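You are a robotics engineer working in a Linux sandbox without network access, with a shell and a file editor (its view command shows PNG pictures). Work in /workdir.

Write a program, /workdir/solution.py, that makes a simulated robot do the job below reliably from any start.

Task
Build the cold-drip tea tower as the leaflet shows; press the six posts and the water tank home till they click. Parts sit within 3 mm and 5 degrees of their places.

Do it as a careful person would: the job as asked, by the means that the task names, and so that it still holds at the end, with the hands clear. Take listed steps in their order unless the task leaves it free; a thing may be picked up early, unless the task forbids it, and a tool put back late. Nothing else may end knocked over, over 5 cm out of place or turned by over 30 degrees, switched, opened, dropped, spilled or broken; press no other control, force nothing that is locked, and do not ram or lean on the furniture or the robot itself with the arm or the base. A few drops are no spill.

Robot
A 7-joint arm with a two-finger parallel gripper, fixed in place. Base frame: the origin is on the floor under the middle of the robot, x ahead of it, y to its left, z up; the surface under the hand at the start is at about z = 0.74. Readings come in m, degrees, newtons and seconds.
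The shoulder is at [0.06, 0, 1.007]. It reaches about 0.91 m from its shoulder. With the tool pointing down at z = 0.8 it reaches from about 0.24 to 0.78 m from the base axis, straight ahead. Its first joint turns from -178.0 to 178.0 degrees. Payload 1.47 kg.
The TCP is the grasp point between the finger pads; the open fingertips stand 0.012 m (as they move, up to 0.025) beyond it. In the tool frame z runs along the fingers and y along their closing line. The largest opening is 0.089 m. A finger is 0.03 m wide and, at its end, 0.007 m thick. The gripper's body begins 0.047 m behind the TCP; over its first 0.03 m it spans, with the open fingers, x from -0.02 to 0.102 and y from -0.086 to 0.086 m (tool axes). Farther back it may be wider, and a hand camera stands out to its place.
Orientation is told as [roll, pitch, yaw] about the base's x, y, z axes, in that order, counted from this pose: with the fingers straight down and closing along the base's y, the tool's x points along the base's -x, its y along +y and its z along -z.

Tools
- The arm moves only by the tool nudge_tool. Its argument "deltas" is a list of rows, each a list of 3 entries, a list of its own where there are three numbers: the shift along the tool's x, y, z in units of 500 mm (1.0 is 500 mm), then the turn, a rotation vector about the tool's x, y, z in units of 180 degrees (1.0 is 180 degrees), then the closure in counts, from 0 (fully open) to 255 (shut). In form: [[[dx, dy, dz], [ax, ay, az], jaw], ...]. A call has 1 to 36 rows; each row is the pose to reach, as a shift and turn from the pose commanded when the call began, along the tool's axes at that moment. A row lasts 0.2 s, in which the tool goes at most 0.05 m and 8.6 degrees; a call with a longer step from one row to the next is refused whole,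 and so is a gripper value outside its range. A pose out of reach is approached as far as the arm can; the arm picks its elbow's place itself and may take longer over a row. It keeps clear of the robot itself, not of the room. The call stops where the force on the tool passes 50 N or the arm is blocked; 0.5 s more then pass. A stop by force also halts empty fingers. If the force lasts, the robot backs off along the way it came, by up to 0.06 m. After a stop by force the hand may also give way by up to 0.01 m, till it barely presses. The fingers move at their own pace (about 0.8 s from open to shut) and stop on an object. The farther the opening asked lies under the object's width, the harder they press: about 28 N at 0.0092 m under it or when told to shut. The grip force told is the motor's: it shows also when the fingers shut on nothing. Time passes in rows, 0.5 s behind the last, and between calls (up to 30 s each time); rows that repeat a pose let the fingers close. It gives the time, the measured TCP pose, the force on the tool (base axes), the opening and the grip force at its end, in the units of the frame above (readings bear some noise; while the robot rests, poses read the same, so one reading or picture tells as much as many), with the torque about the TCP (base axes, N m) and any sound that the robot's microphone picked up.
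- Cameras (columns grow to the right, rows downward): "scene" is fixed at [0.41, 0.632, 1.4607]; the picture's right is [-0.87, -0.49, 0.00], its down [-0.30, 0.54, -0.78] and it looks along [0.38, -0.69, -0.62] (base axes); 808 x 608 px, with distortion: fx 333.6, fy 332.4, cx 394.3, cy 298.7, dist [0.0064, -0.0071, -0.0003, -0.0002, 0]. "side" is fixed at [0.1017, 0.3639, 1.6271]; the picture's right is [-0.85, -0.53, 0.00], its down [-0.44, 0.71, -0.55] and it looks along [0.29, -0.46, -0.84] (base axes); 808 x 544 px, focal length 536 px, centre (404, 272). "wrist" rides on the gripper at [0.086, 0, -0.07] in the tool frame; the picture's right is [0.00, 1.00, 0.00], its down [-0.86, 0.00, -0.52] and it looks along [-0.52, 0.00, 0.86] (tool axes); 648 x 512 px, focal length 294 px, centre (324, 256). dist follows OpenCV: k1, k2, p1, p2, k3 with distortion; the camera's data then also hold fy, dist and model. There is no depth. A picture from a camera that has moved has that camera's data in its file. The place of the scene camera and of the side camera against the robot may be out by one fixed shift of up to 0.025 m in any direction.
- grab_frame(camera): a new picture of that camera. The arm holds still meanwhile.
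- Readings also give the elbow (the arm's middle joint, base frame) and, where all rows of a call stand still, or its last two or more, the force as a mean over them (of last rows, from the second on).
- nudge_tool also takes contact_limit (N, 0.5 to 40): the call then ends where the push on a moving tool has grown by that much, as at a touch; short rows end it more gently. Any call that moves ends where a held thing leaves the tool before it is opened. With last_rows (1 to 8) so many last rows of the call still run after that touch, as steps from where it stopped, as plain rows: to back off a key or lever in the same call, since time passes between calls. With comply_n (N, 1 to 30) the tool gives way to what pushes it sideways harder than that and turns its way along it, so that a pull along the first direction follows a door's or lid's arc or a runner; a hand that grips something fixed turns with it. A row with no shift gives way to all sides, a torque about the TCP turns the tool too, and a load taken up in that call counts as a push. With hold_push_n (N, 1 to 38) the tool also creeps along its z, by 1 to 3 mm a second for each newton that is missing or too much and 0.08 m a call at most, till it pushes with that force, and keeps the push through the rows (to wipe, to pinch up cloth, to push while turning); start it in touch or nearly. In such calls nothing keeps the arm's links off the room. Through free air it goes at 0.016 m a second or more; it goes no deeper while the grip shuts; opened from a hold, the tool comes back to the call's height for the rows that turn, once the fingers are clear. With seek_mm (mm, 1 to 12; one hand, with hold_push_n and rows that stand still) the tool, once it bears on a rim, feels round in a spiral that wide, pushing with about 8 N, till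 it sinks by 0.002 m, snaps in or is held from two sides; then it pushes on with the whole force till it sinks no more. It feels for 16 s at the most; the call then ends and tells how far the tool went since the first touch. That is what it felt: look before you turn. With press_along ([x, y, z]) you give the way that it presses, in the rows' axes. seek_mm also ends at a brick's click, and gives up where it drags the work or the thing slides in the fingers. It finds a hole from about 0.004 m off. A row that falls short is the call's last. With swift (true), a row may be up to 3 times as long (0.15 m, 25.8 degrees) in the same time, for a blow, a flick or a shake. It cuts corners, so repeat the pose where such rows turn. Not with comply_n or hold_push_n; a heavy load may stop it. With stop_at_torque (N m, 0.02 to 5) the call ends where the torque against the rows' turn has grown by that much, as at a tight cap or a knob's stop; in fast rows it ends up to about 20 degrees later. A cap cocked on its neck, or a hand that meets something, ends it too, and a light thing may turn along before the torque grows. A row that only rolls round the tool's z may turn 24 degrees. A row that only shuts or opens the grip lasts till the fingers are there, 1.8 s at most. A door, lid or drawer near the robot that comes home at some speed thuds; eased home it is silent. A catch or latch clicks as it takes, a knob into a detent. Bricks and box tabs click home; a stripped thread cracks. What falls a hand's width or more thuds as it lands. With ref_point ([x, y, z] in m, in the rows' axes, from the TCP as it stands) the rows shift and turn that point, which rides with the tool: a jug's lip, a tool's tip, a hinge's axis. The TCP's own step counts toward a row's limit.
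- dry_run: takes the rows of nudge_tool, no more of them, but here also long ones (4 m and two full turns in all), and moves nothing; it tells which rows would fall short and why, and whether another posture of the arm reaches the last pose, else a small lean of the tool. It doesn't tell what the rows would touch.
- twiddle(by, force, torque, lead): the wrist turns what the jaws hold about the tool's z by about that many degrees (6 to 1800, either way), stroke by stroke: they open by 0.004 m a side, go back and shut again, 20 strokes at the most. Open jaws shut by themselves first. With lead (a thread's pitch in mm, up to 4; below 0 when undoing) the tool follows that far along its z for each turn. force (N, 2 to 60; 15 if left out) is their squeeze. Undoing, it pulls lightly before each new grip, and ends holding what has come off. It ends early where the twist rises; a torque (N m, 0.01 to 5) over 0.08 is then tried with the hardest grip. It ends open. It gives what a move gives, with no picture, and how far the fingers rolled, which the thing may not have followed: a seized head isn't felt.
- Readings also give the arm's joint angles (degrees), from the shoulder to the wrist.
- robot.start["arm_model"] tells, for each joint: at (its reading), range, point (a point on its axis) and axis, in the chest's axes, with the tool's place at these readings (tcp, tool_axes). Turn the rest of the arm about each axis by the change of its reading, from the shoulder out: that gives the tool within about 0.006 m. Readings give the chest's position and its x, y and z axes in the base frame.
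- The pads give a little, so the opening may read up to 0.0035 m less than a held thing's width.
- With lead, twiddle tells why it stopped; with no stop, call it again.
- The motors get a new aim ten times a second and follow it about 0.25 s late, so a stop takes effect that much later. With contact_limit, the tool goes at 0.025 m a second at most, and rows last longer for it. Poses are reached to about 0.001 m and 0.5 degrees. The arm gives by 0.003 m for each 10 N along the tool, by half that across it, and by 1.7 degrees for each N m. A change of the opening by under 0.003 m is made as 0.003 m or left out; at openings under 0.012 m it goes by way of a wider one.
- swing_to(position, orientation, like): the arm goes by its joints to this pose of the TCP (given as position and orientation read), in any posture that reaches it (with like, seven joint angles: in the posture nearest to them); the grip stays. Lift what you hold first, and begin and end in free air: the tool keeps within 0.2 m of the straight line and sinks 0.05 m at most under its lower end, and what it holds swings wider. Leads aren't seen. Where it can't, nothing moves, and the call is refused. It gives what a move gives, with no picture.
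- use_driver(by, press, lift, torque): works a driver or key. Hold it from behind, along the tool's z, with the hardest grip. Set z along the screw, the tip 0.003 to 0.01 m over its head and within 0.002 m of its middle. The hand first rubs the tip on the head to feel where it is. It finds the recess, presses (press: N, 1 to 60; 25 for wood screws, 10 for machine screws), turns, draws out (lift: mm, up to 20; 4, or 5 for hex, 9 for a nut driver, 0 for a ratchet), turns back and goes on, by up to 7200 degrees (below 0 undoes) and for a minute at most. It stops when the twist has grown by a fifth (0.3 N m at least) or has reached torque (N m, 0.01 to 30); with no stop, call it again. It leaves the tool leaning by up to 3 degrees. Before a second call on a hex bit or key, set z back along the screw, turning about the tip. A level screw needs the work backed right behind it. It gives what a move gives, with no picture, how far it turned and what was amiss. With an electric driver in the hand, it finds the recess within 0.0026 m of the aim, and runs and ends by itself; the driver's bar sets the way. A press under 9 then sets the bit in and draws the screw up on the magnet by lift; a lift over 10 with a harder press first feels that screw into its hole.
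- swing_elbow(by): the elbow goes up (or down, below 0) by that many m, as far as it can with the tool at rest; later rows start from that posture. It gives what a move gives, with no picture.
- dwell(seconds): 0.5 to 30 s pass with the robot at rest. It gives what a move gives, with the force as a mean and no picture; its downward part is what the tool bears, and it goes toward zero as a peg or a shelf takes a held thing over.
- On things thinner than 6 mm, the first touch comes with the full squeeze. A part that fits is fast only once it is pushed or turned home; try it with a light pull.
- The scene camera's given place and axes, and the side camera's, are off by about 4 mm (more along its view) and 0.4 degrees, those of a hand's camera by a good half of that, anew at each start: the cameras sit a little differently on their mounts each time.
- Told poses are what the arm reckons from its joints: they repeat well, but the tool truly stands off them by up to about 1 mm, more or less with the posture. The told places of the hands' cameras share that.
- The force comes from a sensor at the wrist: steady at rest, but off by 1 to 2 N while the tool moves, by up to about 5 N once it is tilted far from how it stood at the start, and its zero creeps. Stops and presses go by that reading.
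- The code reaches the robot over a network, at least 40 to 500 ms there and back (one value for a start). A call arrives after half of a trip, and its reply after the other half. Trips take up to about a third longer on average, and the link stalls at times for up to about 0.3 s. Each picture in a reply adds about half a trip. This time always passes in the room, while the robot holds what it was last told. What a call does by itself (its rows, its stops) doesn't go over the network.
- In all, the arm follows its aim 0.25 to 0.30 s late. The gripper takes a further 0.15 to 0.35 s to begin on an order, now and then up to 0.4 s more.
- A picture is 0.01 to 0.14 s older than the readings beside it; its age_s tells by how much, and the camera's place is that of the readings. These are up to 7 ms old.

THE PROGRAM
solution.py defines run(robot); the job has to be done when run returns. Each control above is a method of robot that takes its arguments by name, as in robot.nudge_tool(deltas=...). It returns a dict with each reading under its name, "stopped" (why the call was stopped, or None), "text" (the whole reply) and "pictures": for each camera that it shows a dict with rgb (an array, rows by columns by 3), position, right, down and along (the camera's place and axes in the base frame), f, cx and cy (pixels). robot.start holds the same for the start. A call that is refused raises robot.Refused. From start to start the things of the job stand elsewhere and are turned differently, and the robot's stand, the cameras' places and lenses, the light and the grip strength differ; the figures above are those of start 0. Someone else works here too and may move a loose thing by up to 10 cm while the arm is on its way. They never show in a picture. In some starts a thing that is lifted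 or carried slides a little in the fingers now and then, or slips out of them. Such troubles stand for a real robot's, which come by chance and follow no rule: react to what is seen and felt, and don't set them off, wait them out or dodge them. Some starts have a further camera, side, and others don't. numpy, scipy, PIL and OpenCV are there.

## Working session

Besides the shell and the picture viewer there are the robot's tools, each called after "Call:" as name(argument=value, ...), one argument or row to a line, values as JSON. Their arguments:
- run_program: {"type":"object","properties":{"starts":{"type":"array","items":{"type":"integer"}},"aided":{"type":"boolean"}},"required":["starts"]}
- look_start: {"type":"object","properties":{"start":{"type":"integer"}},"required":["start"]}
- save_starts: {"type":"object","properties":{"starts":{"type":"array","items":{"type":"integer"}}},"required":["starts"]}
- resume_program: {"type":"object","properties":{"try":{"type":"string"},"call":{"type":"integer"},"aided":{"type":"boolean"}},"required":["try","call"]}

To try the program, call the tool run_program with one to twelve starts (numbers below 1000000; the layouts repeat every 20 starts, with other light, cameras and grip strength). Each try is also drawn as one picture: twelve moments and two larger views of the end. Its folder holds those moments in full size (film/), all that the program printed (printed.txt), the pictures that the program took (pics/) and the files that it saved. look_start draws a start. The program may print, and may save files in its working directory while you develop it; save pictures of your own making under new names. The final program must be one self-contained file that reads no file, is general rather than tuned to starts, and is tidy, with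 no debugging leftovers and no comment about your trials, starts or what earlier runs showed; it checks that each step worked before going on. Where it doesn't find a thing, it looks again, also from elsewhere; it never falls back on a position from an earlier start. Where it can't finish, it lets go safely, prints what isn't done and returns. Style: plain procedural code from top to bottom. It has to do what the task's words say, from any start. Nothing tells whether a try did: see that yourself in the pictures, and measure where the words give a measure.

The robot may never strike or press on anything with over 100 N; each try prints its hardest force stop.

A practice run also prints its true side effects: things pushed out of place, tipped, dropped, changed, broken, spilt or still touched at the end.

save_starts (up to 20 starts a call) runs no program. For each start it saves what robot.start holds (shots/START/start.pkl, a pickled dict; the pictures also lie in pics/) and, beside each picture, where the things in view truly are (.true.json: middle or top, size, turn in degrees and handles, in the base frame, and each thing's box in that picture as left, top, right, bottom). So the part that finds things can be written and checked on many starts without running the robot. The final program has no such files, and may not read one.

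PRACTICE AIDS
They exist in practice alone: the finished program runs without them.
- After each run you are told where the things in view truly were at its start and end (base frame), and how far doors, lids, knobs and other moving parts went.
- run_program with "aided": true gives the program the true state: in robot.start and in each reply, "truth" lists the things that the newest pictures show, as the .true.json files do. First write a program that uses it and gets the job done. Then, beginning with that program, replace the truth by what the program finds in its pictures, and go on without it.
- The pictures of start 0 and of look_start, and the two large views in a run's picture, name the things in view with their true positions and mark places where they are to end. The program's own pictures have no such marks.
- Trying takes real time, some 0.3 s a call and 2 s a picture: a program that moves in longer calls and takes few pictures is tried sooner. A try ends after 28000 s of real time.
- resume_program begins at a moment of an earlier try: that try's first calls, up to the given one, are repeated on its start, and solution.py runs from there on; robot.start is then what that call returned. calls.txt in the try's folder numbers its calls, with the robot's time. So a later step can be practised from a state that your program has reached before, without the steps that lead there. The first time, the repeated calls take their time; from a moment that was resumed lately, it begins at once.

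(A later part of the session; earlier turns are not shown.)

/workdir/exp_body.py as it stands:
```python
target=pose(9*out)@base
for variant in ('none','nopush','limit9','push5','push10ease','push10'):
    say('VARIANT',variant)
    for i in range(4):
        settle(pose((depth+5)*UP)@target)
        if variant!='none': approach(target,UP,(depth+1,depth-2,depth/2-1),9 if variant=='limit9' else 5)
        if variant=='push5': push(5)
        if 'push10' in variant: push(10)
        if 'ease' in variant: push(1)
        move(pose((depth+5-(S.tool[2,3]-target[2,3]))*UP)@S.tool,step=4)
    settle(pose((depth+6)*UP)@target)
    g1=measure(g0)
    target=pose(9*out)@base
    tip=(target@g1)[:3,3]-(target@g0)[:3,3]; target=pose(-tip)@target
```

```bash
cd /workdir; cat src/e_find.py src/f_room.py
```

```text
# ---------------------------------------------------------------- finding the parts

# Colour of each skin against the bench's green, as (warmth, purpleness, brightness): middle and spread.
TONES = dict(oak=((0.70, 0.07, -0.15), (0.10, 0.05, 0.30)), walnut=((0.60, 0.22, -0.80), (0.18, 0.07, 0.30)),
             brass=((1.20, -0.50, -0.30), (0.40, 0.22, 0.70)), amber=((0.90, 0.17, -0.50), (0.25, 0.09, 0.18)),
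             steel=((0.03, 0.21, -0.25), (0.05, 0.04, 0.30)), blue=((-0.60, 0.48, -0.35), (0.25, 0.14, 0.50)),
             cork=((0.60, 0.08, -0.15), (0.18, 0.05, 0.22)), white=((0.06, 0.20, 0.50), (0.05, 0.05, 0.15)),
             dark=((0.50, 0.10, -1.40), (0.80, 0.40, 0.45)), glass=((0.00, 0.11, 0.08), (0.05, 0.035, 0.20)),
             bench=((0.00, 0.00, -0.15), (0.03, 0.025, 0.50)))
MARKS = {"foot": "oak", "large shelf": "oak", "small shelf": "oak", "thick post": "walnut", "thin post": "walnut",
         "lid": "walnut", "carafe": "cork", "amber glass": "amber", "infuser": "steel", "dish": "blue",
         "nozzle": "brass", "tank": "white"}
TILE, REACH = 60, 930


def tones_of(view):
    red, green, blue = np.log(view.image + np.float32(4), dtype=np.float32).transpose(2, 0, 1)
    return np.dstack([red - blue, red + blue - 2 * green, green])


def learn_green(views):
    """The bench's colour: the commonest of the greens."""
    tones = np.vstack([tones_of(view)[::4, ::4][view.open[::4, ::4] > 0] for view in views])
    tones = tones[(tones[:, 1] < -0.12) & (np.abs(tones[:, 0]) < 0.3)]
    if len(tones) < 2000:
        raise Trouble("the bench is not in sight")
    S.green = np.median(tones, 0)
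    S.green = np.median(tones[norm((tones - S.green)[:, :2]) < 0.05], 0)


def likeness(view, skin):
    """How much each pixel looks like the skin (0 to 255); the hand and the border look like nothing."""
    if skin not in view.kept:
        tones = tones_of(view) - np.float32(S.green)
        bench = norm(tones[..., :2]) < 0.04
        if bench.mean() > 0.05:
            tones[..., 2] -= np.median(tones[bench, 2])
        middle, spread = np.float32(TONES[skin])
        off = cv2.transform(((tones - middle) / spread) ** 2, np.full((1, 3), 0.2))
        view.kept[skin] = np.uint8(255 / (1 + off * off * off)) * view.open
    return view.kept[skin]


def bench_spots(centre, count, step):
    """A square grid of points on the bench."""
    steps = (np.arange(count) - (count - 1) / 2) * step
    return np.stack(np.meshgrid(centre[0] + steps, centre[1] + steps, [S.table], indexing="ij"), -1)[:, :, 0]


def top_view(views, skin, spots, height):
    """The mean likeness to a skin over the views, at a height above each spot."""
    total, seen = np.zeros((2,) + spots.shape[:-1])
    for view in views:
        points = spots + height * UP
        sees = in_sight(view, points)
        total += sees * pick_pixels(likeness(view, skin), project(view, points)[0])
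        seen += sees
    return total / 255 / np.maximum(seen, 1)


def attitudes(kind, any_way):
    """Ways in which a part can rest on the bench, or lean on something, as poses over the origin."""
    shape = SHAPES[kind]
    step = np.degrees(8 / shape.radius)
    if kind in HOLES:
        turns = spin(np.arange(0, 120, step))
        if any_way:
            turns = np.vstack([turns] + [pose(turn=15 * way) @ turns for way in heading(np.arange(0.0, 360, 45))])
    else:
        tilts = np.arange(181.0)
        heights = -apply(pitch(tilts) @ spin(90), shape.edges[:, 0] - shape.middle)[..., 2].min(1)
        tilts = tilts[::15] if any_way else tilts[heights == ndimage.minimum_filter1d(heights, 9)]
        counts = [max(1, int(360 * np.sin(np.radians(tilt)) / step)) for tilt in tilts]
        turns = np.vstack([spin(np.arange(count) * 360 / count) @ pitch(tilt) @ spin(90)
                           for tilt, count in zip(tilts, counts)])
    poses = turns @ pose(-shape.middle)
    poses[:, 2, 3] -= apply(poses, shape.edges[:, 0])[..., 2].min(1)
    return poses


def edge_likeness(view, slack):
    """How much of an edge lies within slack pixels (0 to 255), in a layer for each of eight directions."""
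    if slack not in view.kept:
        square = np.maximum(view.slopes @ np.float32(heading(np.arange(0.0, 360, 45))[:, :2].T), 0)
        layers = cv2.dilate(np.uint8(255 * square / (square + (4 * view.grain) ** 2)), np.ones((2 * slack + 1,) * 2))
        view.kept[slack] = np.ascontiguousarray(layers.transpose(2, 0, 1) * view.open)
    return view.kept[slack]


def layers_of(view, starts, ends):
    """The layer for the direction that each edge has in the view."""
    return np.round(bearing(project(view, ends)[0] - project(view, starts)[0]) / 22.5 + 4).astype(int) % 8


def some_of(samples, usable):
    """Up to 32 usable samples for each pose, and which of the 32 are real."""
    order = np.argsort(~usable, axis=1, kind="stable")[:, :32]
    return samples[order], np.take_along_axis(usable, order, 1)


def sweep(view, image, points, real, shifts, layers=0):
    """The image's mean (0 to 1) over the real points of each pose, for each shift of that pose."""
    def index(pixels):
        return np.round(pixels).astype(int) @ (1, image.shape[-1])

    moves = index(project(view, points[0, 0] + shifts)[0] - project(view, points[0, 0])[0])
    places = np.where(real, index(project(view, points)[0]) + layers * view.open.size, -image.size)
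    totals = image.take(places[..., None] + moves, mode="clip").sum(1, np.uint16)
    return totals / (255 * np.maximum(real.sum(1, keepdims=True), 4))


def neutral(kind):
    """The least colour score of a part that lies against others, where colours say little."""
    return 0.22 if kind in CLEAR else 0.3


def over_foot(points, radius=100):
    return norm((points - S.parts[0].pose[:3, 3])[..., :2]) < radius if S.parts else np.zeros(points.shape[:-1], bool)


def aloft(points):
    """Which points are as high as the large shelf or higher."""
    return points[..., 2] > S.table + 115


def colour_scores(kind, poses, shifts, views):
    """How well the part's colours, and their absence round it, match the views: a score per pose and shift."""
    shape = SHAPES[kind]
    shares = np.bincount(shape.skins[(shape.skins != list(SKINS).index("d")) | (kind == "knob")]) ** 0.3
    scores = 0
    for skin in np.flatnonzero(shares):
        points, normals = shape.faces[np.flatnonzero(shape.skins == skin)[:250]].transpose(1, 0, 2)
        outer = dot(points[:, :2], normals[:, :2]) > -1
        for view in views:
            image = likeness(view, list(SKINS.values())[skin])
            sight = unit(eye_in(poses, view))
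            facing = sight @ normals.T
            within, real = some_of(points, (facing > 0.1) | (kind in CLEAR))
            scores = scores + shares[skin] * sweep(view, image, apply(poses, within), real, shifts)
            beyond, real = some_of(points + 6 * normals, (np.abs(facing) < 0.3) & outer)
            rays = beyond + np.linspace(-1, 1, 6)[:, None, None, None] * shape.radius * sight[:, None]
            real &= shape.distance(rays).min(0) > 2
            scores = scores - 0.7 * shares[skin] * sweep(view, image, apply(poses, beyond), real, shifts)
    middles = apply(poses, shape.middle[None]) + shifts
    return np.maximum(scores / shares.sum() / len(views), neutral(kind) * (over_foot(middles) & ~aloft(middles)))


def edge_scores(kind, poses, shifts, views):
    """How well the part's edges match the views: a score per pose and shift."""
    scores = 0
    for view in views:
        edges, real = some_of(SHAPES[kind].edges, facing_edges(view, kind, poses))
        points = apply(poses, edges[:, :, 0])
        layers = layers_of(view, points, apply(poses, edges[:, :, 0] + edges[:, :, 1]))
        slack = int(project(view, points[0, 0])[1] < 350)
        scores = scores + sweep(view, edge_likeness(view, slack), points, real, shifts, layers)
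    return scores / len(views)


def best_views(views, point, radius, count):
    """The nearest views that show the space round a point."""
    probes = point + radius * np.vstack([0 * UP, heading(np.arange(0.0, 360, 45))])
    shown = np.array([in_sight(view, probes).mean() for view in views])
    costs = np.array([norm(camera_of(view)[:3, 3] - point) for view in views]) / (shown + 0.01) ** 2
    return [views[k] for k in np.argsort(costs)[:count] if shown[k] > 0.6]


def tilt_of(T):
    return angle_between(T[..., :3, 2], UP)


def turn_to_knob(nozzle, views):
    """Turns the nozzle about its axis to where the views show its knob."""
    turns = nozzle.pose @ spin(np.arange(0.0, 360, 4))
    shifts = np.mgrid[-1:2:2, -1:2:2, -1:2:2].reshape(3, -1).T
    knobs = turns @ KNOB_POSE
    scores = colour_scores("knob", knobs, shifts, views) * edge_scores("knob", knobs, shifts, views)
    nozzle.pose = turns[scores.max(1).argmax()]


def end_for_end(shape):
    """The half turn that leaves the stoutest stretch of a shape where it is."""
    radii = norm(shape.faces[:, 0, :2])
    return pose(2 * shape.faces[radii > 0.8 * radii.max(), 0, 2].mean() * UP, (180, 0, 0))


def ends_match(part, views, screens):
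    """A factor (0.7 to 1) for how well the worse of a part's two ends fits the views, against all of it."""
    weights, heights = [1e-9], [part.shape.middle[2]]
    for view in views:
        edges = visible_edges(view, [part], screens)
        if len(edges):
            weights = np.append(weights, match_edges(view, edges, 1)[1])
            heights = np.append(heights, apply(inv(part.pose), edges[:, 0])[:, 2])
    ends = np.less(heights, 13), np.greater(heights, part.shape.edges[:, 0, 2].max() - 13)
    return min(1, *(0.7 + (end @ weights / np.mean(weights) + 3) / (end.sum() + 3) / 3 for end in ends))


def turn_to_holes(large_shelf, views):
    """Turns the large shelf over where the views say so: its inner holes show on the top face only."""
    upright = tilt_of(large_shelf.pose) < 90
    spots = apply(large_shelf.pose, 46 * heading(np.array([0, 120, 240])) + upright * SHELF_HEIGHT * UP)
    wood = np.mean([pick_pixels(likeness(view, "oak"), project(view, spots)[0]) for view in views]) > 128
    if wood == upright:
        large_shelf.pose = large_shelf.pose @ end_for_end(large_shelf.shape)


def settle_on(part, views, screens):
    """Refines a loose part's pose and tells how well its edges fit."""
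    def fit(tilt_play, spreads):
        play = 6, 6, 6, tilt_play, tilt_play, 6 if part.kind in KEYED else 0.01
        return refine([part], views, part.pose @ pose(part.shape.middle), play, spreads, screens)

    fit(8, (5, 3, 2, 1.4))
    if part.kind == "nozzle":
        turn_to_knob(part, views)
    if part.kind == "large shelf":
        turn_to_holes(part, views)
    level = min(tilt_of(part.pose), 180 - tilt_of(part.pose)) < 6
    if level:
        part.pose = levelled(part.pose, middle_of(part))
    return fit(0.01 if level else 8, (2, 1.4, 1, 0.7))


def levelled(T, pivot):
    """The pose turned about a point so that its z axis is plumb."""
    return pose(pivot) @ pose(turn=np.degrees(np.cross(T[:3, 2], UP * np.sign(T[2, 2])))) @ pose(-pivot) @ T


def rate(part, views, screens):
    """Refines a guessed part and gives it a score from its edges and colours."""
    views = best_views(views, middle_of(part), part.shape.radius, 6)
    part.score = 0.0
    if views:
        edges = settle_on(part, views, screens)
        colours = colour_scores(part.kind, part.pose[None], np.zeros((1, 3)), views)[0, 0]
        colours = max(colours, neutral(part.kind) * (distance_to(screens, surface_of(part)).min() < 3))
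        sunk = max(0, S.table - apply(part.pose, part.shape.edges[:, 0])[:, 2].min() - 3)
        part.score = np.sqrt(edges * colours) * min(1, 0.6 + 0.2 * len(views)) - 0.03 * sunk
        part.score *= 1 - 0.04 * (tilt_of(part.pose) > 150)
    if part.score > 0.25:
        shown, whole = (sum(len(visible_edges(view, [part], some)) for view in views) for some in (screens, []))
        part.score *= min(1, shown / whole / 0.6) ** 0.5
        if part.kind in TWO_ENDED and 30 < tilt_of(part.pose) < 150:
            part.score *= ends_match(part, views, screens)
    return part.score


def overlaps(part, others, share=0.15):
    """Whether a part takes up the same room as one of the others, and does not just lie on it or under it."""
    def inside(a, b):
        return all((distance_to([b], surface_of(a, 300) + lift * UP) < 1).mean() > share for lift in (2.5, -2.5))

    return any(inside(part, other) or inside(other, part) for other in others)


def guess_poses(kind, views, centre, radius, any_way):
    """Rough poses in which the views may show a kind of part, on the bench or on the tower, the likeliest first."""
    spots = bench_spots(centre, 10 * (2 * radius // TILE + 1), TILE / 10)
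    marked = np.max([top_view(views, MARKS[kind], spots, height) for height in (10, 30, 65)], 0)
    marked = ndimage.uniform_filter((marked > 0.3) * 1.0, 16)[5::10, 5::10] > 0.01
    bench = ndimage.uniform_filter(top_view(views, "bench", spots, 0), 34)[5::10, 5::10] > 0.1
    tiles = spots[5::10, 5::10]
    top = max((surface_of(part)[:, 2].max() - S.table for part in tower()), default=0) * aloft(centre)
    upper = [tiles[over_foot(tiles, 80)] + level * UP for level in np.arange(120, top + 1, 24)]
    tiles = np.vstack([tiles[marked & bench], tiles[over_foot(tiles) & (kind != "foot")] + 22 * UP, *upper])
    poses = attitudes(kind, any_way)
    shifts = np.mgrid[-28:32:4, -28:32:4, :17:8].reshape(3, -1).T
    guesses = []
    for tile in tiles[norm((tiles - centre)[:, :2]) < radius]:
        chosen = best_views(views, tile + 30 * UP, 30, 4)
        scores = colour_scores(kind, pose(tile) @ poses, shifts, chosen) if chosen else np.zeros(1)
        if scores.max() > 0.15:
            scores = np.sqrt(scores * edge_scores(kind, pose(tile) @ poses, shifts, chosen)) - 0.002 * shifts[:, 2]
            peaks = ndimage.maximum_filter(scores.reshape(-1, 15, 15, 3), (1, 9, 9, 5))
            scores *= scores == peaks.reshape(scores.shape)
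            for best in {scores[0].argmax(), *np.argsort(-scores, None)[:8 if radius == REACH else 40]}:
                turn, shift = divmod(best, len(shifts))
                guesses.append((scores[turn, shift], pose(tile + shifts[shift]) @ poses[turn]))
    return [T for _, T in sorted(guesses, key=lambda guess: -guess[0])]


def search(kind, views, known, centre, radius, any_way=False):
    """The likeliest poses of a kind of part within a radius of a point, as scored parts, the best first."""
    tried, found = [], []
    for guess in guess_poses(kind, views, centre, radius, any_way):
        part = make_part(kind, guess)
        beside = [angle_between(axis, guess[:3, 2]) for middle, axis in tried if norm(middle - middle_of(part)) < 25]
        if len(beside) >= (5 if radius == REACH else 12) or min(beside, default=90) < 10 or overlaps(part, known, 0.35):
            continue
        tried.append((middle_of(part), guess[:3, 2]))
        if rate(part, views, known) > 0.1 and not overlaps(part, known):
            found.append(part)
        if len(tried) >= (30 if "post" in kind else 16):
            break
    for part in sorted(found, key=lambda part: -part.score)[:3 * (kind in TWO_ENDED)]:
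        reverse = make_part(kind, part.pose @ end_for_end(part.shape))
        if rate(reverse, views, known) > part.score and not overlaps(reverse, known):
            found.append(reverse)
    for part in found:  # among the tower's many edges, more is asked
        part.score *= 1 - 0.12 * aloft(middle_of(part))
    return sorted(found, key=lambda part: -part.score)


# ---------------------------------------------------------------- free space

CELL, LEVELS = 8, 42
MAST = np.array([-100.0, 190.0])  # the upright of the robot's own stand
BLOCKED = 100  # costs from here on mean that something would be touched


def map_clutter(views, parts):
    """Maps what else stands on the bench: space is free where the bench or one of the parts shows behind it."""
    spots = bench_spots(S.shoulder, 2 * (REACH + 100) // CELL, CELL)
    heights = np.full(spots.shape[:2], LEVELS)
    bare = np.minimum(*(distance_to(parts, spots + height * UP, 20.0) for height in (8, 28))) < 14
    for view in views:
        free = cv2.erode(np.uint8(likeness(view, "bench") > 100), np.ones((3, 3)))
        bare |= pick_pixels(free, project(view, spots)[0]) > 0
        for part in parts:
            pixels, depths = project(view, surface_of(part))
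            for pixel, depth in zip(pixels[depths > 100].astype(int).tolist(), depths[depths > 100]):
                cv2.circle(free, pixel, int(5 * view.focal / depth + 2), 1, -1)
        free *= view.open
        for level in range(LEVELS):
            left = heights > level
            clear = pick_pixels(free, project(view, spots[left] + level * CELL * UP)[0])
            heights[left] = np.where(clear, level, heights[left])
    heights = ndimage.grey_opening(np.maximum(heights, 2 * ~bare), 2)
    bench = ndimage.binary_opening(heights == 0, iterations=3)
    middle = len(heights) / 2
    on_the_way = [middle + share * (np.indices(heights.shape) - middle) for share in np.arange(0.2, 1, 0.04)]
    beyond_edge = np.any([bench[tuple(cells.astype(int))] for cells in on_the_way], 0)
    solid = np.arange(LEVELS + 10) < (heights * beyond_edge)[..., None]
    S.clutter = CELL * (ndimage.distance_transform_edt(~solid) - ndimage.distance_transform_edt(solid) - 0.5)
    S.spots, S.room = spots, CELL * ndimage.distance_transform_edt(heights == 0)


def clutter_distance(points):
    if S.clutter is None:
        return np.full(points.shape[:-1], np.inf)
    cells = np.clip(np.round((points - S.spots[0, 0]) / CELL).astype(int), 0, np.array(S.clutter.shape) - 1)
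    return S.clutter[cells[..., 0], cells[..., 1], cells[..., 2]]


def crowding(points, radii, parts):
    """Cost of sets of balls for coming near the bench, the robot's stand, the clutter, past bumps and the parts."""
    def gap_cost(distances):
        gap = np.clip((distances - radii).min(-1), 0, 30)
        return (6 - gap / 5) / (gap + 2) + BLOCKED * (gap < 0.5)

    column = norm(points[..., :2] - S.shoulder[:2]) - 75 + 10 * np.maximum(0, points[..., 2] - S.shoulder[2] - 100)
    cost = gap_cost(np.minimum(column, norm(points[..., :2] - MAST) - 50))
    cost += np.interp((points[..., 2] - radii).min(-1) - S.table, (0.4, 0.5, 3), (BLOCKED, 6, 0))
    cost += np.minimum(15 - (clutter_distance(points) - radii).min(-1), 60).clip(0) ** 2 / 60
    for bumps in S.bumps:
        cost += 25 * ((bumps.query(points, distance_upper_bound=np.max(radii) + 1)[0] - radii).min(-1) < 1)
    for part in parts:
        cost += gap_cost(distance_to([part], points, np.max(radii) + 30.0))
    return cost


def arm_cost(q, parts):
    """Cost of postures for how near the forearm and the wrist come to things."""
    _, pivots, axes = forward(q)
    elbow, wrist, flange = pivots[..., 3, :], pivots[..., 5, :], pivots[..., 6, :]
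    points = [elbow, wrist, (wrist + flange) / 2] + [wrist - back * axes[..., 4, :] for back in (70, 140, 210, 280)]
    return crowding(np.stack(points, -2), np.array([70, 60, 55, 52, 52, 52, 55]), parts)


def hand_cost(tools, opening, parts, margin=0, held=None):
    """Cost of tool poses for how near the hand, and a held part, come to things."""
    balls = hand_balls(opening)
    if held:
        balls = np.vstack([balls, np.insert(apply(S.grip, held.shape.faces[:200, 0]), 3, 1, axis=1)])
    return crowding(apply(tools, balls[..., :3]), balls[..., 3] + margin, parts)


def others_than(*some):
    return [part for part in S.parts if not any(part is one for one in some)]


def sight_cost(tools, point, parts):
    """1 for each tool pose from which the parts hide a point from the hand's camera, else 0."""
    rays = unit((tools @ WRIST_CAMERA)[:, None, :3, 3] - point)
    screens = [part for part in parts if part.kind not in CLEAR]
    return 1.0 * (distance_to(screens, point + np.arange(8, 200, 4)[:, None] * rays).min(1) < 1)
```

```bash
cd /workdir; cat src/i_plan.py src/z_debug.py; cat dev.py; cat u48.py
```

```text
# ---------------------------------------------------------------- planning grasps

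# Where the fingers can take a part, the best place first:
# its width there, the height, and how far the fingertips reach past that point.
GRIPS = {
    "carafe": [(53, 38, 10), (53, 36, 5)],
    "thick post": [(21, 90, 14), (21, 70, 5), (21, 35, 5), (7, 116, 4), (12, 2.5, 4)],
    "thin post": [(15, 78, 14), (15, 64, 4), (15, 30, 4), (7, 100, 3), (9, 2.5, 3)],
    "large shelf": [(28, 8, 5), (28, 13, 5), (28, 3, 5)],
    "small shelf": [(28, 8, 5), (28, 13, 5)],
    "amber glass": [(52, 57, 12), (52, 62, 6), (52, 35, 6)],
    "infuser": [(54, 42, 5), (54, 45, 3), (45, 15, 8)],
    "dish": [(54, 13, 4), (54, 16, 3), (54, 8.5, 4)],
    "nozzle": [(30, 35, 9), (30, 38, 5), (30, 27, 5), (14, 12, 4)],
    "tank": [(58, 47, 16), (58, 58, 10)],
    "lid": [(17.5, 22, 7), (17.5, 25, 4), (59, 9, 5)],
}
ARM_GRIPS = {"large shelf": 50, "small shelf": 44}  # how far out a shelf's arm is held
# How a part may be put aside, as a tilt and a turn about its axis. From a slant it tips over by itself,
# which serves to right a part that lies upside down.
LEANS = {kind: [(0, 0), (90, 0)] for kind in GRIPS}
LEANS.update({kind: [(0, 0), (-35, 0), (-55, 0), (-75, 0)] for kind in (*SHELVES, "dish", "lid")})
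LEANS.update({kind: [(90, 0)] for kind in ("thick post", "thin post", "tank")})
LEANS.update(nozzle=[(90, 70), (90, -70), (120, 180)])
GAPS, GAP_COSTS = (22, 10, 5), (0, 1.5, 5)  # by how much the open hand is wider than the part
ALL_ROUND = spin(np.arange(0.0, 360, 15))
THREE_WAYS = spin(np.array([0.0, 120, 240]))


def grasps_of(kind):
    """Tool poses in a part's frame from which the hand can close on it, the part's widths there, and their costs."""
    turns = ALL_ROUND[::12] if kind in SHELVES else ALL_ROUND if kind == "nozzle" else ALL_ROUND[:1]
    choices = [(rank, side, width, pose((ARM_GRIPS.get(kind, 0), 0, height)) @ turn @ pitch(tilt) @ HAND_DOWN
                @ pose((side, 0, depth - fingertip(width))))
               for rank, (width, height, depth) in enumerate(GRIPS[kind]) for side in ((0, -10, 10) if rank else (0,))
               for turn in turns for tilt in range(-165, 181, 15)]
    ranks, sides, widths, grasps = map(np.array, zip(*choices))
    slant = angle_between((grasps @ WRIST_CAMERA)[:, :3, 3], UP)  # seen end-on, a slide in the fingers hardly shows
    costs = ranks ** 2 + np.abs(sides) / 4 + (180 - tilt_of(grasps)) / 30 + np.maximum(0, 36 - slant) / 8
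    for gap, back in ((2, 0), (GAPS[1], 10), (GAPS[1], 25)):
        balls = hand_balls(widths + gap)
        clearances = SHAPES[kind].distance(apply(grasps @ pose(-back * UP), balls[..., :3])) - balls[..., 3]
        costs += BLOCKED * (clearances.min(1) < 0)
    if kind == "nozzle":
        costs += np.abs(grasps[:, 0, 1])
    return grasps[costs < BLOCKED], widths[costs < BLOCKED], costs[costs < BLOCKED]


def same_poses(kind):
    """Turns that leave a part looking the same."""
    return THREE_WAYS if kind in SHELVES else ALL_ROUND[:1] if kind == "nozzle" else ALL_ROUND


def access(tools, widths, parts, lift):
    """For tool poses of any leading shape: the cost of closing or opening the hand there, coming in from behind
    and lifting by so much; the posture; and the opening to come in with."""
    shape = tools.shape[:-2]
    tools, widths = tools.reshape(-1, 4, 4), np.broadcast_to(widths, shape).ravel()
    costs, postures, openings = np.full(len(tools), np.inf), np.zeros((len(tools), 7)), np.zeros(len(tools))
    usable = np.flatnonzero(tools[:, 2, 2] < 0.1)
    if len(usable):
        usable = usable[hand_cost(tools[usable], widths[usable], []) < BLOCKED]
    if len(usable):
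        q, cost = solve(tools[usable])
        usable, q, cost = usable[cost < np.inf], q[cost < np.inf], cost[cost < np.inf]
    if len(usable):
        tools, widths = tools[usable], widths[usable]
        for away in (tools @ pose(-BACK * UP), pose(lift * UP) @ tools):
            other, reached = solve_from(away, q)
            cost += np.where(reached, np.abs(other - q).max(1) / 40 + strain(other) / 4, np.inf)
        ways = [extra + np.max([hand_cost(tools @ pose(-back * UP), widths + gap, parts) for back in (0, 20, BACK)], 0)
                for gap, extra in zip(GAPS, GAP_COSTS)]
        lifted = np.max([hand_cost(pose(height * UP) @ tools, widths, parts) for height in (0, lift / 2, lift)], 0)
        costs[usable] = cost + arm_cost(q, parts) + np.maximum(np.min(ways, 0), lifted)
        postures[usable], openings[usable] = q, widths + np.take(GAPS, np.argmin(ways, 0))
    return costs.reshape(shape), postures.reshape(*shape, 7), openings.reshape(shape)


def goals_of(step):
    """The poses that a step's part may have in the tower."""
    return S.parts[0].pose @ step.place @ (THREE_WAYS if step.kind in KEYED else ALL_ROUND)


def resting_places(part):
    """For some clear patches of the bench: the poses in which a part may be put aside there, each with a like one."""
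    spots = S.spots[::3, ::3]
    room = np.minimum(S.room[::3, ::3], distance_to(others_than(part), spots + 15 * UP, 150.0)) - part.shape.radius
    costs = np.abs(norm((spots - S.shoulder)[..., :2]) - 480) / 3 + norm(spots - middle_of(part)) / 20
    costs -= np.minimum(room, 60)
    costs[room < 15] = np.inf
    turns = np.vstack([ALL_ROUND[::2] @ pitch(tilt) @ spin(turn) @ pose(-part.shape.middle)
                       for tilt, turn in LEANS[part.kind]])
    turns[:, 2, 3] -= apply(turns, part.shape.edges[:, 0])[..., 2].min(1)
    for _ in range(3):
        if costs.min() < np.inf:
            spot = spots.reshape(-1, 3)[costs.argmin()]
            costs[norm(spots - spot) < 100] = np.inf
            yield (pose(spot) @ turns)[:, None] @ same_poses(part.kind)[::12]


def plan(part, step, parts, aside=False):
    """The best way to take a part, past the given ones: straight to its place, or else aside for a new grasp."""
    grasps, widths, grasp_costs = grasps_of(part.kind)
    starts = part.pose @ same_poses(part.kind)
    taking, postures, openings = access(starts[:, None] @ grasps, widths, parts, 40)
    first = taking.min(0) + grasp_costs / 3 + S.failures * S.chance.random(len(grasps))
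    last = access(goals_of(step)[:, None] @ grasps, widths, parts, step.depth + 30)[0].min(0) + grasp_costs
    last[widths < 15] = np.inf  # a pin or a tenon only serves to fetch a part out of a corner
    options = [(BLOCKED * aside + first + last, None)]
    if options[0][0].min() > first.min() + 12 and first.min() < BLOCKED:
        useful = np.minimum(first, last) < BLOCKED
        for rests in resting_places(part):
            resting = np.full((len(rests), len(grasps)), np.inf)
            resting[:, useful] = access(rests[:, :, None] @ grasps[useful], widths[useful], parts, 40)[0].min(1)
            tilts = np.round(tilt_of(rests[:, :1]))
            afterwards = np.where(tilts % 90, 12 + last.min(), (resting + last).min(1, keepdims=True))
            totals = 6 + first + resting + afterwards + tilts / 45
            best = totals.min(1).argmin()
            options.append((totals[best], rests[best]))
    totals, rest = min(options, key=lambda option: option[0].min())
    grasp = totals.argmin()
    start = taking[:, grasp].argmin()
    return SimpleNamespace(cost=totals[grasp], start=starts[start], grasp=grasps[grasp], width=widths[grasp], rest=rest,
                           posture=postures[start, grasp], opening=openings[start, grasp])


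import pickle, time, sys, traceback, os
LOG=[]; OUT=None; T0=time.time()
np.set_printoptions(precision=1,suppress=True,linewidth=200)
def say(*a): print('%4.0f'%(time.time()-T0),*a,file=OUT,flush=True)
def state(): return [(p.kind,p.pose,p.place) for p in S.parts]
def dump(): pickle.dump((LOG,[(p.kind,p.pose) for p in S.parts],S.mount_error,S.table),open('log.pkl','wb'))
CALLS=[0]; TRUTH={}
class Spy:
    def __init__(s,r): s.r=r; s.Refused=r.Refused; s.start=r.start
    def __getattr__(s,n):
        def f(**k):
            try: r=getattr(s.r,n)(**k)
            except s.Refused as e: say('   REFUSED',n,str(e)[:150],S.q.round(),np.round(k.get('like',0)),np.round(k.get('position',0),2)*1000); raise
            CALLS[0]+=1; S.last=r if 'force' in r else S.last
            if r.get('stopped') or r.get('heard'): say('   #%d'%CALLS[0],n,'stop:',str(r.get('stopped'))[:110],'| heard',r.get('heard'),'F',r.get('force'),'w',r.get('opening'),'at',np.round(r.get('position'),3)*1000,np.round(r.get('joint angles')) if 'asked' not in str(r.get('stopped')) else '')
            return r
        return f
def snap():
    note(S.robot.dwell(seconds=0.5)); r=S.robot.grab_frame(camera="wrist"); c=r["pictures"]["wrist"]
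    v=make_view(c,S.opening); v.n=len(LOG)
    LOG.append(({k:x for k,x in c.items() if k!='rgb'},cv2.imencode('.png',c['rgb'])[1],S.opening,state(),(S.held.kind,S.grip) if S.held else None,r.get('truth')))
    tr=r.get('truth') or []
    if isinstance(tr,dict): tr=tr.get('things',[])
    TRUTH['now']=tr
    for t in tr:
        if 'post' in t['name'] or 'centre' not in t: continue
        c=1000*np.array(t['centre']); o=TRUTH.get(t['name'])
        if o is not None and norm(o-c)>6 and c[2]<800 and not (S.held and S.held.kind==NAMES.get(t['name'])): say('   TRUTH moved',t['name'],o,c)
        TRUTH[t['name']]=c
    return v
NAMES={'tower foot':'foot','small carafe':'carafe','large oak shelf':'large shelf','amber brewing glass':'amber glass','steel infuser':'infuser','drip dish':'dish','small oak shelf':'small shelf','drip nozzle':'nozzle','tank lid':'lid','thick post':'thick post','thin post':'thin post','water tank':'tank'}
def err(p):
    ts=[t for t in TRUTH.get('now',[]) if NAMES.get(t['name'])==p.kind]
    if not ts: return ''
    e=p.shape.edges[:,0]; c=apply(p.pose,((e.min(0)+e.max(0))/2)[None])[0]
    t=min(ts,key=lambda t:norm(1000*np.array(t['centre'])-c))
    return 'ERR %s tilt %.0f/%s'%(c-1000*np.array(t['centre']),tilt_of(p.pose),t.get('tilt'))
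def wrap(name,after,before=lambda *a,**k:None):
    f=globals()[name]
    def g(*a,**k):
        b=before(*a,**k); r=f(*a,**k); after(b,r,*a,**k); return r
    globals()[name]=g
FITS=[]
wrap('refine',lambda b,r,*a,**k:FITS.append(r))
def six(T): return np.r_[T[:3,3],turn_of(T)]
wrap('inspect',lambda b,r,p,*a:say('inspect %s %.2f->%.2f moved %.1f tilt %.0f'%(p.kind,b[0],p.score,norm(b[1]-middle_of(p)),tilt_of(p.pose)),middle_of(p).round(),[x.n for x in r],err(p)),lambda p,*a:(p.score,middle_of(p)))
wrap('plan',lambda b,r,p,*a,**k:say('plan %s cost %.1f tilt %.0f open %.0f'%(p.kind,r.cost,180-tilt_of(r.grasp),r.opening),r.posture.round(),'' if r.rest is None else ('REST',r.rest[0][:3,3],tilt_of(r.rest[0]))))
wrap('take',lambda b,r,p,w,v:say(' took: v%d fit %.2f/%.2f shift'%(len(LOG)-1,FITS[-1],FITS[-2]),S.origin[:3,3]-w.start[:3,3],'w %.1f'%S.opening))
wrap('check_grip',lambda b,r,v:say(' grip v%d fits'%v.n,np.array(FITS[b[1]:b[1]+5])*10,'change',(S.grip[:3,3]-b[0][:3,3]),turn_of(S.grip@inv(b[0])),err(S.held)),lambda v:(S.grip,len(FITS)))
wrap('check_tower',lambda b,r,v,*a:say(' tower v%d'%v.n,r,'fits %.2f %.2f'%(FITS[-2],FITS[-1]),'change',S.parts[0].pose[:2,3]-b[:2,3],'%.2f'%turn_of(S.parts[0].pose@inv(b))[2],err(S.parts[0])),lambda *a:S.parts[0].pose)
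wrap('approach',lambda b,r,T,way,st,*a:say('  approach',np.array(st),r,'off',S.tool[:3,3]-T[:3,3],'%.1f'%norm(turn_of(inv(T)@S.tool)),'F',S.last['force']))
wrap('push',lambda b,r,f,**k:say('  push',f,k,'moved',S.tool[:3,3]-b,'F',S.last['force'],[l for l in S.last['text'].split('\n') if 'mm' in l or 'felt' in l or 'sank' in l] if k else ''),lambda *a,**k:S.tool[:3,3])
wrap('check_seat',lambda b,r,p,st,g,v:say(' seat',bool(r[0]),bool(r[1]),'fits %.2f %.2f'%(FITS[b],max(FITS[b+1:])),six(inv(g)@p.pose),err(p)),lambda *a:len(FITS))
wrap('carry_to',lambda b,r,q:np.abs(S.q-q).max()>5 and say('  carried, off',(S.q-q).round()))
wrap('swing',lambda b,r,q,*a:S.held and say('  swung',b.round(),q.round()),lambda *a:S.q)
wrap('towards_axis',lambda b,r,*a:say(' to axis fit %.2f'%FITS[-1],r))
wrap('press_top',lambda *a:say(' pressed top'))
wrap('find_tower',lambda b,r:say(' find_tower',six(inv(b)@S.parts[0].pose)),lambda:S.parts[0].pose)
wrap('take_stock',lambda b,r:(say('stock table %.1f'%S.table,six(S.mount_error),' '.join('%s %.2f'%(p.kind[:5],p.score) for p in S.parts)),dump()))
wrap('give_up_grip',lambda *a:0,lambda:say('SLIP',S.held.kind,'at',middle_of(S.held),'low %.0f'%(surface_of(S.held)[:,2].min()-S.table),'from',S.origin[:3,3],'foot',S.parts[0].pose[:2,3]))
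def keep(step):
    say('== %s (call %d)'%(step.kind,CALLS[0]))
    pickle.dump(dict(parts=state(),mount_error=S.mount_error,table=S.table,green=S.green,clutter=np.float16(S.clutter),spots=S.spots,room=S.room,jaw=S.jaw),open('state%d.pkl'%CALLS[0],'wb'))
wrap('work_on',lambda *a:dump(),keep)
_run=run
_print=print
def print(*a,**k):
    if not k: say('PRINT',*a)
    _print(*a,**k)
def run(robot):
    global OUT,take_stock,steps_left
    OUT=open('log.txt','w'); S.last=robot.start
    if robot.start['clock']>1:
        d=pickle.load(open(open('/workdir/resume.txt').read().strip(),'rb')); stock=take_stock
        def take_stock():
            global take_stock
            take_stock=stock
            for k,T,pl in d.pop('parts'): S.parts.append(make_part(k,T)); S.parts[-1].place=pl; S.parts[-1].score=.5
            for p in tower()[1:]: p.step=min((s for s in STEPS if s.kind==p.kind),key=lambda s:norm(s.place[:3,3]-p.place[:3,3]))
            S.__dict__.update(d); S.clutter=np.float32(S.clutter); S.in_doubt=False
        built=sum(p[2] is not None for p in d['parts'])-1; left=steps_left
        def steps_left(): return left() if S.parts else STEPS[built:]
    try: _run(Spy(robot))
    except Exception: say(traceback.format_exc()); raise
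    finally: dump()
    _print('real time %.0f'%(time.time()-T0))
import glob,pickle,time,json,os,sys
_src=''.join(open(f).read() for f in sorted(glob.glob('/workdir/src/[a-w]_*.py')))
exec(compile(_src,'/workdir/main.py','exec')); open('/workdir/main.py','w').write(_src)
S.mount_error=np.eye(4); S.table=740.; S.held=None; S.clutter=None; S.parts=[]; S.bumps=[]; S.failures=0
learn_arm(pickle.load(open('/workdir/shots/0/start.pkl','rb')))
def mk(c,w=89.):
    v=make_view(c,w); v.rgb=c['rgb']; return v
def crop(v,parts,centre=None,half=60,size=320,screens=(),mask=False):
    centre=middle_of(parts[0]) if centre is None else centre
    uv,d=project(v,centre); k=size/2/(half*v.focal/d)
    M=np.array([[k,0,size/2-uv[0]*k],[0,k,size/2-uv[1]*k]])
    im=v.rgb[...,::-1].copy()
    if mask: im[...,2]=np.where(v.open==0,np.minimum(255,im[...,2]+60.),im[...,2])
    im=cv2.warpAffine(im,M,(size,size),flags=cv2.INTER_CUBIC)
    if parts:
      e=visible_edges(v,parts,list(screens))
      if len(e):
        o,w,_=match_edges(v,e,.7)
        for p,ww in zip(project(v,e[:,0])[0]@M[:,:2].T+M[:,2],w): cv2.circle(im,(int(p[0]*16),int(p[1]*16)),14,(0,255,0) if ww>.4 else (255,0,255),-1,cv2.LINE_AA,4)
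    return im
def full(v,parts,screens=(),mask=True,k=1.):
    im=v.rgb[...,::-1].copy()
    if mask: im[...,2]=np.where(v.open==0,np.minimum(255,im[...,2]+60.),im[...,2])
    im=cv2.resize(im,None,fx=k,fy=k,interpolation=cv2.INTER_CUBIC)
    if parts:
      e=visible_edges(v,parts,list(screens))
      if len(e):
        o,w,_=match_edges(v,e,.7)
        for p,ww in zip((project(v,e[:,0])[0]+.5)*k-.5,w): cv2.circle(im,(int(p[0]*16),int(p[1]*16)),10,(0,255,0) if ww>.4 else (255,0,255),-1,cv2.LINE_AA,4)
    return im
def sheet(ims,cols,name='v/m.png'):
    ims=list(ims)
    while len(ims)%cols: ims.append(0*ims[0])
    cv2.imwrite('/workdir/'+name,np.vstack([np.hstack(ims[i:i+cols]) for i in range(0,len(ims),cols)]))
def label(im,t): cv2.putText(im,t,(3,14),0,.45,(0,255,255),1); return im
np.set_printoptions(precision=2,suppress=True,linewidth=170)
NAMES={'tower foot':'foot','small carafe':'carafe','large oak shelf':'large shelf','amber brewing glass':'amber glass','steel infuser':'infuser','drip dish':'dish','small oak shelf':'small shelf','drip nozzle':'nozzle','tank lid':'lid','thick post':'thick post','thin post':'thin post','water tank':'tank'}
def load(n):
    d=glob.glob(f'/workdir/runs/0[01][09]_start{n}/data.pkl')[0]
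    out,truth=pickle.load(open(d,'rb')); vs=[]
    for tag,c,T,w in out:
        v=mk(c,w); v.tag=tag; vs.append(v)
    return vs,truth
def loadrun(d):
    d=glob.glob('/workdir/runs/'+d+'*')[-1]
    L=pickle.load(open(d+'/log.pkl','rb'))
    S.mount_error,S.table=L[2],L[3]; S.parts=[make_part(*a) for a in L[1]]
    def get(n):
        c,png,w=L[0][n][:3]; v=mk(dict(c,rgb=cv2.imdecode(png,1)),w); v.n=n; v.extra=L[0][n][3:]; return v
    learn_green([get(n) for n in range(0,min(17,len(L[0])),2)])
    return get,L
def handview(h):
    S.mount_error,S.table=h['mount'],h['table']
    v=mk(dict(h['c'],rgb=cv2.imdecode(h['png'],1)),h['w']); v.n=h['n']
    p=make_part(h['kind'],v.tool@h['grip'])
    S.parts=[]
    for k,T,pl in h['st']:
        if k==h['kind'] and pl is None and norm(T[:3,3]-p.pose[:3,3])<60: continue
        S.parts.append(make_part(k,T)); S.parts[-1].place=pl
    S.parts.append(p); S.held,S.grip,S.width=p,h['grip'],GRIPS[p.kind][0][0]
    return v,p
def loadstate(run,call):
    d=pickle.load(open(glob.glob(f'/workdir/runs/{run}*/state{call}.pkl')[0],'rb')); S.parts=[]; S.held=None; S.chance=np.random.default_rng(0)
    for k,T,pl in d.pop('parts'): S.parts.append(make_part(k,T)); S.parts[-1].place=pl; S.parts[-1].score=.5
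    for p in tower()[1:]: p.step=min((s for s in STEPS if s.kind==p.kind),key=lambda s:norm(s.place[:3,3]-p.place[:3,3]))
    S.__dict__.update(d); S.clutter=np.float32(S.clutter)
def held_goal(part,step,way):
    S.held,S.width,S.grip,S.opening=part,way.width,inv(way.grasp),way.width
    S.tool=pose(40*UP)@way.start@way.grasp; S.q=near_posture(S.tool,way.posture); part.pose=S.tool@S.grip
    goals,depth=(goals_of(step),step.depth) if way.rest is None else (way.rest,15)
    tools=goals@inv(S.grip); costs,postures,_=access(tools,S.width,others_than(part),depth+30)
    costs += 5 * sight_cost(pose((depth + 5) * UP) @ tools, goals[0, :3, 3] + (depth + 1) * UP, others_than(part))
    best=(costs+np.abs(postures-S.q).max(1)/200).argmin(); return near_posture(pose((depth+30)*UP)@tools[best],postures[best])
def pic(run,n,w=89.):
    d=glob.glob('/workdir/runs/'+run+'*')[-1]
    c=json.load(open(f'{d}/pics/{n:03d}_wrist.json')); c['rgb']=cv2.imread(f'{d}/pics/{n:03d}_wrist.png')[...,::-1].copy()
    v=mk(c,w); v.n=n; return v
def pics(run):
    d=glob.glob('/workdir/runs/'+run+'*')[-1]
    return sorted(int(os.path.basename(f).split('_')[0]) for f in glob.glob(d+'/pics/*wrist.png'))
def restore(run):
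    """green, mount error, table and foot from the first pictures of a run"""
    f=f'/workdir/v/restore_{run}.pkl'; ns=[n for n in pics(run) if n]
    S.mount_error=np.eye(4); S.table=740.; S.parts=[]; S.held=None
    if not os.path.exists(f):
        vs=[pic(run,n,14) for n in ns[:23]]; learn_green(vs[:17])
        foot=search('foot',vs[:17],[],S.shoulder,REACH)[0]
        near=[v for v in vs[17:] if norm(project(v,middle_of(foot))[0]-v.centre)<120]
        views=near+best_views(vs[:17],middle_of(foot),foot.shape.radius,6)
        for sp in ((6,4,3,2),(2,1.4,1,.7,.7)): fit=refine([foot],views,foot.pose,(8,8,8,.01,.01,5),sp,mount_play=np.repeat([3,.5],3))
        pickle.dump((S.green,S.mount_error,foot.pose),open(f,'wb'))
    S.green,S.mount_error,T=pickle.load(open(f,'rb')); S.table=T[2,3]
    S.parts=[make_part('foot',T)]; S.parts[0].place=np.eye(4); return [pic(run,n,14) for n in ns[:17]]
def build(steps):
    for k in steps:
        st=STEPS[k]; p=make_part(st.kind,S.parts[0].pose@st.place); p.place,p.step=st.place,st; S.parts.append(p)
def six(T): return np.r_[T[:3,3],turn_of(T)]
def look(o):
    S.green,S.mount_error,S.table=o['green'],o['mount'],o['table']; S.parts=[]
    for k,T,pl in o['others']: S.parts.append(make_part(k,T)); S.parts[-1].place=pl
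    vs=[mk(dict(c,rgb=cv2.imdecode(png,1)),w) for c,png,w in o['views']]
    return make_part(o['kind'],o['pose']),vs,list(S.parts)
from dev import *
O=pickle.load(open('v/looks.pkl','rb'))
def ends(p,vs,others,share=.25):
    H=p.shape.edges[:,0,2].max(); W=[];Z=[]
    for v in vs:
        e=visible_edges(v,[p],others)
        if len(e): W+=list(match_edges(v,e,1)[1]); Z+=list(apply(inv(p.pose),e[:,0])[:,2]/H)
    W,Z=np.array(W),np.array(Z)
    if not len(W): return np.zeros(2)
    return np.array([(W[m].sum()+3*W.mean())/(m.sum()+3)/W.mean() for m in (Z<share,Z>1-share)])
def test(tag,p,vs,others):
    sc=rate(p,vs,others); best=(0,None)
    for dz in (-12,-6,0,6,12):
        r=make_part(p.kind,turned_over(p)@pose(dz*UP)); s=rate(r,vs,others)
        if s>best[0] and angle_between(r.pose[:3,2],p.pose[:3,2])>90: best=(s,r)
    sh=.25 if 'post' not in p.kind else .11
    print('%-11s %-18s tilt %3.0f right %.2f'%(p.kind,tag,tilt_of(p.pose),sc),ends(p,vs,others,sh),'rev %.2f'%best[0],ends(best[1],vs,others,sh) if best[0] else '')
run='026_start1013'; sv=restore(run); vs=[pic(run,n,74) for n in (486,490)]
p=[p for p in search('amber glass',vs,[],np.array([743,332,780.]),130) if p.pose[0,2]<0][0]; test('1013',p,vs,[])
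for o in sorted(O,key=lambda o:o['kind']):
    if 30<tilt_of(o['pose'])<150 and o['kind'] in ('amber glass','infuser','nozzle','thin post','thick post'):
        test(o['run']+' %d'%o['n'],*look(o))
```

```bash
cd /workdir; cat src/z_exp.py; cat ed.py; cat u42.py; cat u49.py; ls runs | tail -30; nproc; free -g
```

```text
def measure(start_grip):
    v=snap(); part=S.held; start=v.tool@start_grip; part.pose=start
    pads = v.tool @ pose((fingertip(S.width) - 8) * UP) @ pitch(bearing(v.tool[2, [2, 0]]))
    edges=visible_edges(v,[part],tower()); out=[]
    for change,chance in [(np.eye(4), 1), *likely_slides(v, edges[:120], pads, True)]:
        part.pose=change@start
        fit=refine([part],[v],pads,(0.3, 0.3, 0.3, 0.1, 0.3, 0.1),(3,2,1.4,1),tower())
        out.append((fit*chance**.3,part.pose))
    part.pose=max(out,key=lambda o:o[0])[1]
    tr=[t for t in TRUTH['now'] if t['name']=='thin post']
    t=min(tr,key=lambda t:norm(1000*np.array(t['centre'])-middle_of(part)))
    say('MEASURE tip',six(inv(start)@part.pose),'true tilt',t['tilt'],t['centre'],'est tilt %.1f'%tilt_of(part.pose))
    return inv(v.tool)@part.pose
def run(robot):
    global OUT
    OUT=open('log.txt','w'); S.last=robot.start
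    S.robot=Spy(robot); S.held=None; S.clutter=None; S.clicked=False; S.failures=0; S.bumps=[]
    learn_arm(robot.start); note(robot.start)
    S.green,S.mount_error,T=pickle.load(open('/workdir/v/restore_026_start1018.pkl','rb')); S.table=T[2,3]
    S.parts=[make_part('foot',T)]; S.parts[0].place=np.eye(4)
    for st in STEPS[:10]:
        p=make_part(st.kind,T@st.place); p.place,p.step=st.place,st; S.parts.append(p)
    gs,ws,cs=grasps_of('thin post')
    g=min([g for g,w in zip(gs,ws) if w==15 and abs(g[0,3])<8 and g[2,3]>80],key=lambda g:tilt_of(S.tool@inv(g)))
    part=make_part('thin post',S.tool@inv(g)); S.parts.append(part)
    S.held,S.width,S.grip,S.origin,S.jaw=part,15,inv(g),np.eye(4),int(255*(1-1/89))
    step=STEPS[10]; depth=step.depth
    goals=goals_of(step); place=inv(T)@goals[norm(turn_of(inv(goals)@part.pose)).argmin()]
    v=snap(); check_grip(v); check_tower(v,step,part); g0=S.grip
    base=S.parts[0].pose@place@inv(g0); out=unit(base[:3,0]*(1,1,0))
    exec(open('/workdir/exp_body.py').read(),globals(),locals())
    dump()
def sub(p,old,new):
    p='/workdir/src/'+p; s=open(p).read(); assert s.count(old)==1,(p,old,s.count(old)); open(p,'w').write(s.replace(old,new))
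def between(p,a,b,new):
    p='/workdir/src/'+p; s=open(p).read(); i=s.index(a); j=s.index(b,i) if b else len(s); open(p,'w').write(s[:i]+new+s[j:])
from dev import *
for run,built,ns in (('026_start1004',[8],(633,640,709,778,846)),('026_start1018',[8,9],(669,674,742,813))):
  restore(run); build(range(8)); build(built)
  for n in ns:
    v=pic(run,n,15); S.width=15
    part=make_part('thin post',np.eye(4)); S.held=part
    gs,ws,cs=grasps_of('thin post')
    g=[g for g,w in zip(gs,ws) if w==15 and abs(g[0,3])<8 and g[2,3]>80]
    g=min(g,key=lambda g:tilt_of(v.tool@inv(g)))
    start=v.tool@inv(g); part.pose=start
    pads = v.tool @ pose((fingertip(S.width) - 8) * UP) @ pitch(bearing(v.tool[2, [2, 0]]))
    edges=visible_edges(v,[part],tower()); out=[]
    for change,chance in [(np.eye(4), 1), *likely_slides(v, edges[:120], pads, True)]:
        part.pose=change@start
        fit=refine([part],[v],pads,(0.3, 0.3, 0.3, 0.1, 0.3, 0.1),(3,2,1.4,1),tower())
        s=six(inv(pads)@part.pose@inv(start)@pads)
        out.append((fit,chance,s[0],s[2],s[4],(inv(start)@part.pose)[0,3]))
    print(n,len(edges),' | '.join('%.2f*%.2f x%.1f z%.1f r%.1f tip%.1f'%o for o in [out[0]]+sorted(out[1:],reverse=True)[:3]))
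    for play in ((.3,.3,.7,.1,3,.1),(1,.3,1,.1,3,.1)):
        part.pose=start; fit=refine([part],[v],pads,play,(5,3,2,1.4,1),tower()); s=six(inv(pads)@part.pose@inv(start)@pads)
        print('     loose %.2f x%.1f z%.1f r%.1f tip%.1f'%(fit,s[0],s[2],s[4],(inv(start)@part.pose)[0,3]))
from dev import *
ims=[]
for run,steps,kind,c,pairs,w in (('026_start1013',range(5),'amber glass',STEPS[5].place,((568,574),(577,582),(585,589)),74),('026_start1018',range(10),'thin post',STEPS[10].place,((872,877),(880,883),(886,889),(895,898)),37)):
    sv=restore(run); build(steps); others=list(S.parts)
    for pair in pairs:
        vs=[pic(run,n,w) for n in pair]
        p=make_part(kind,S.parts[0].pose@c); s0=rate(p,vs,others)
        for aw in (0,1):
            t=time.time(); f=search(kind,vs,others,middle_of(p),130,aw)
            print(pair,'%.2f'%s0,aw,'%.0fs'%(time.time()-t),[(round(float(p.score),2),middle_of(p).round(),round(tilt_of(p.pose))) for p in f[:4]])
        ims+=[crop(v,f[:1],middle_of(p),half=80,size=260,screens=others) for v in vs]
sheet(ims,6)
021_start109
021_start115
021_start116
021_start93
022_start121
022_start122
022_start123
022_start125
022_start127
022_start134
023_start135
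023_start137
023_start138
023_start139
023_start141
023_start142
024_start144
024_start146
024_start149
024_start151
024_start156
024_start159
025_start149
026_start1000
026_start1004
026_start1006
026_start1010
026_start1013
026_start1018
027_start1018
2
               total        used        free      shared  buff/cache   available
Mem:               3           0           3           0           0           3
Swap:              0           0           0
```

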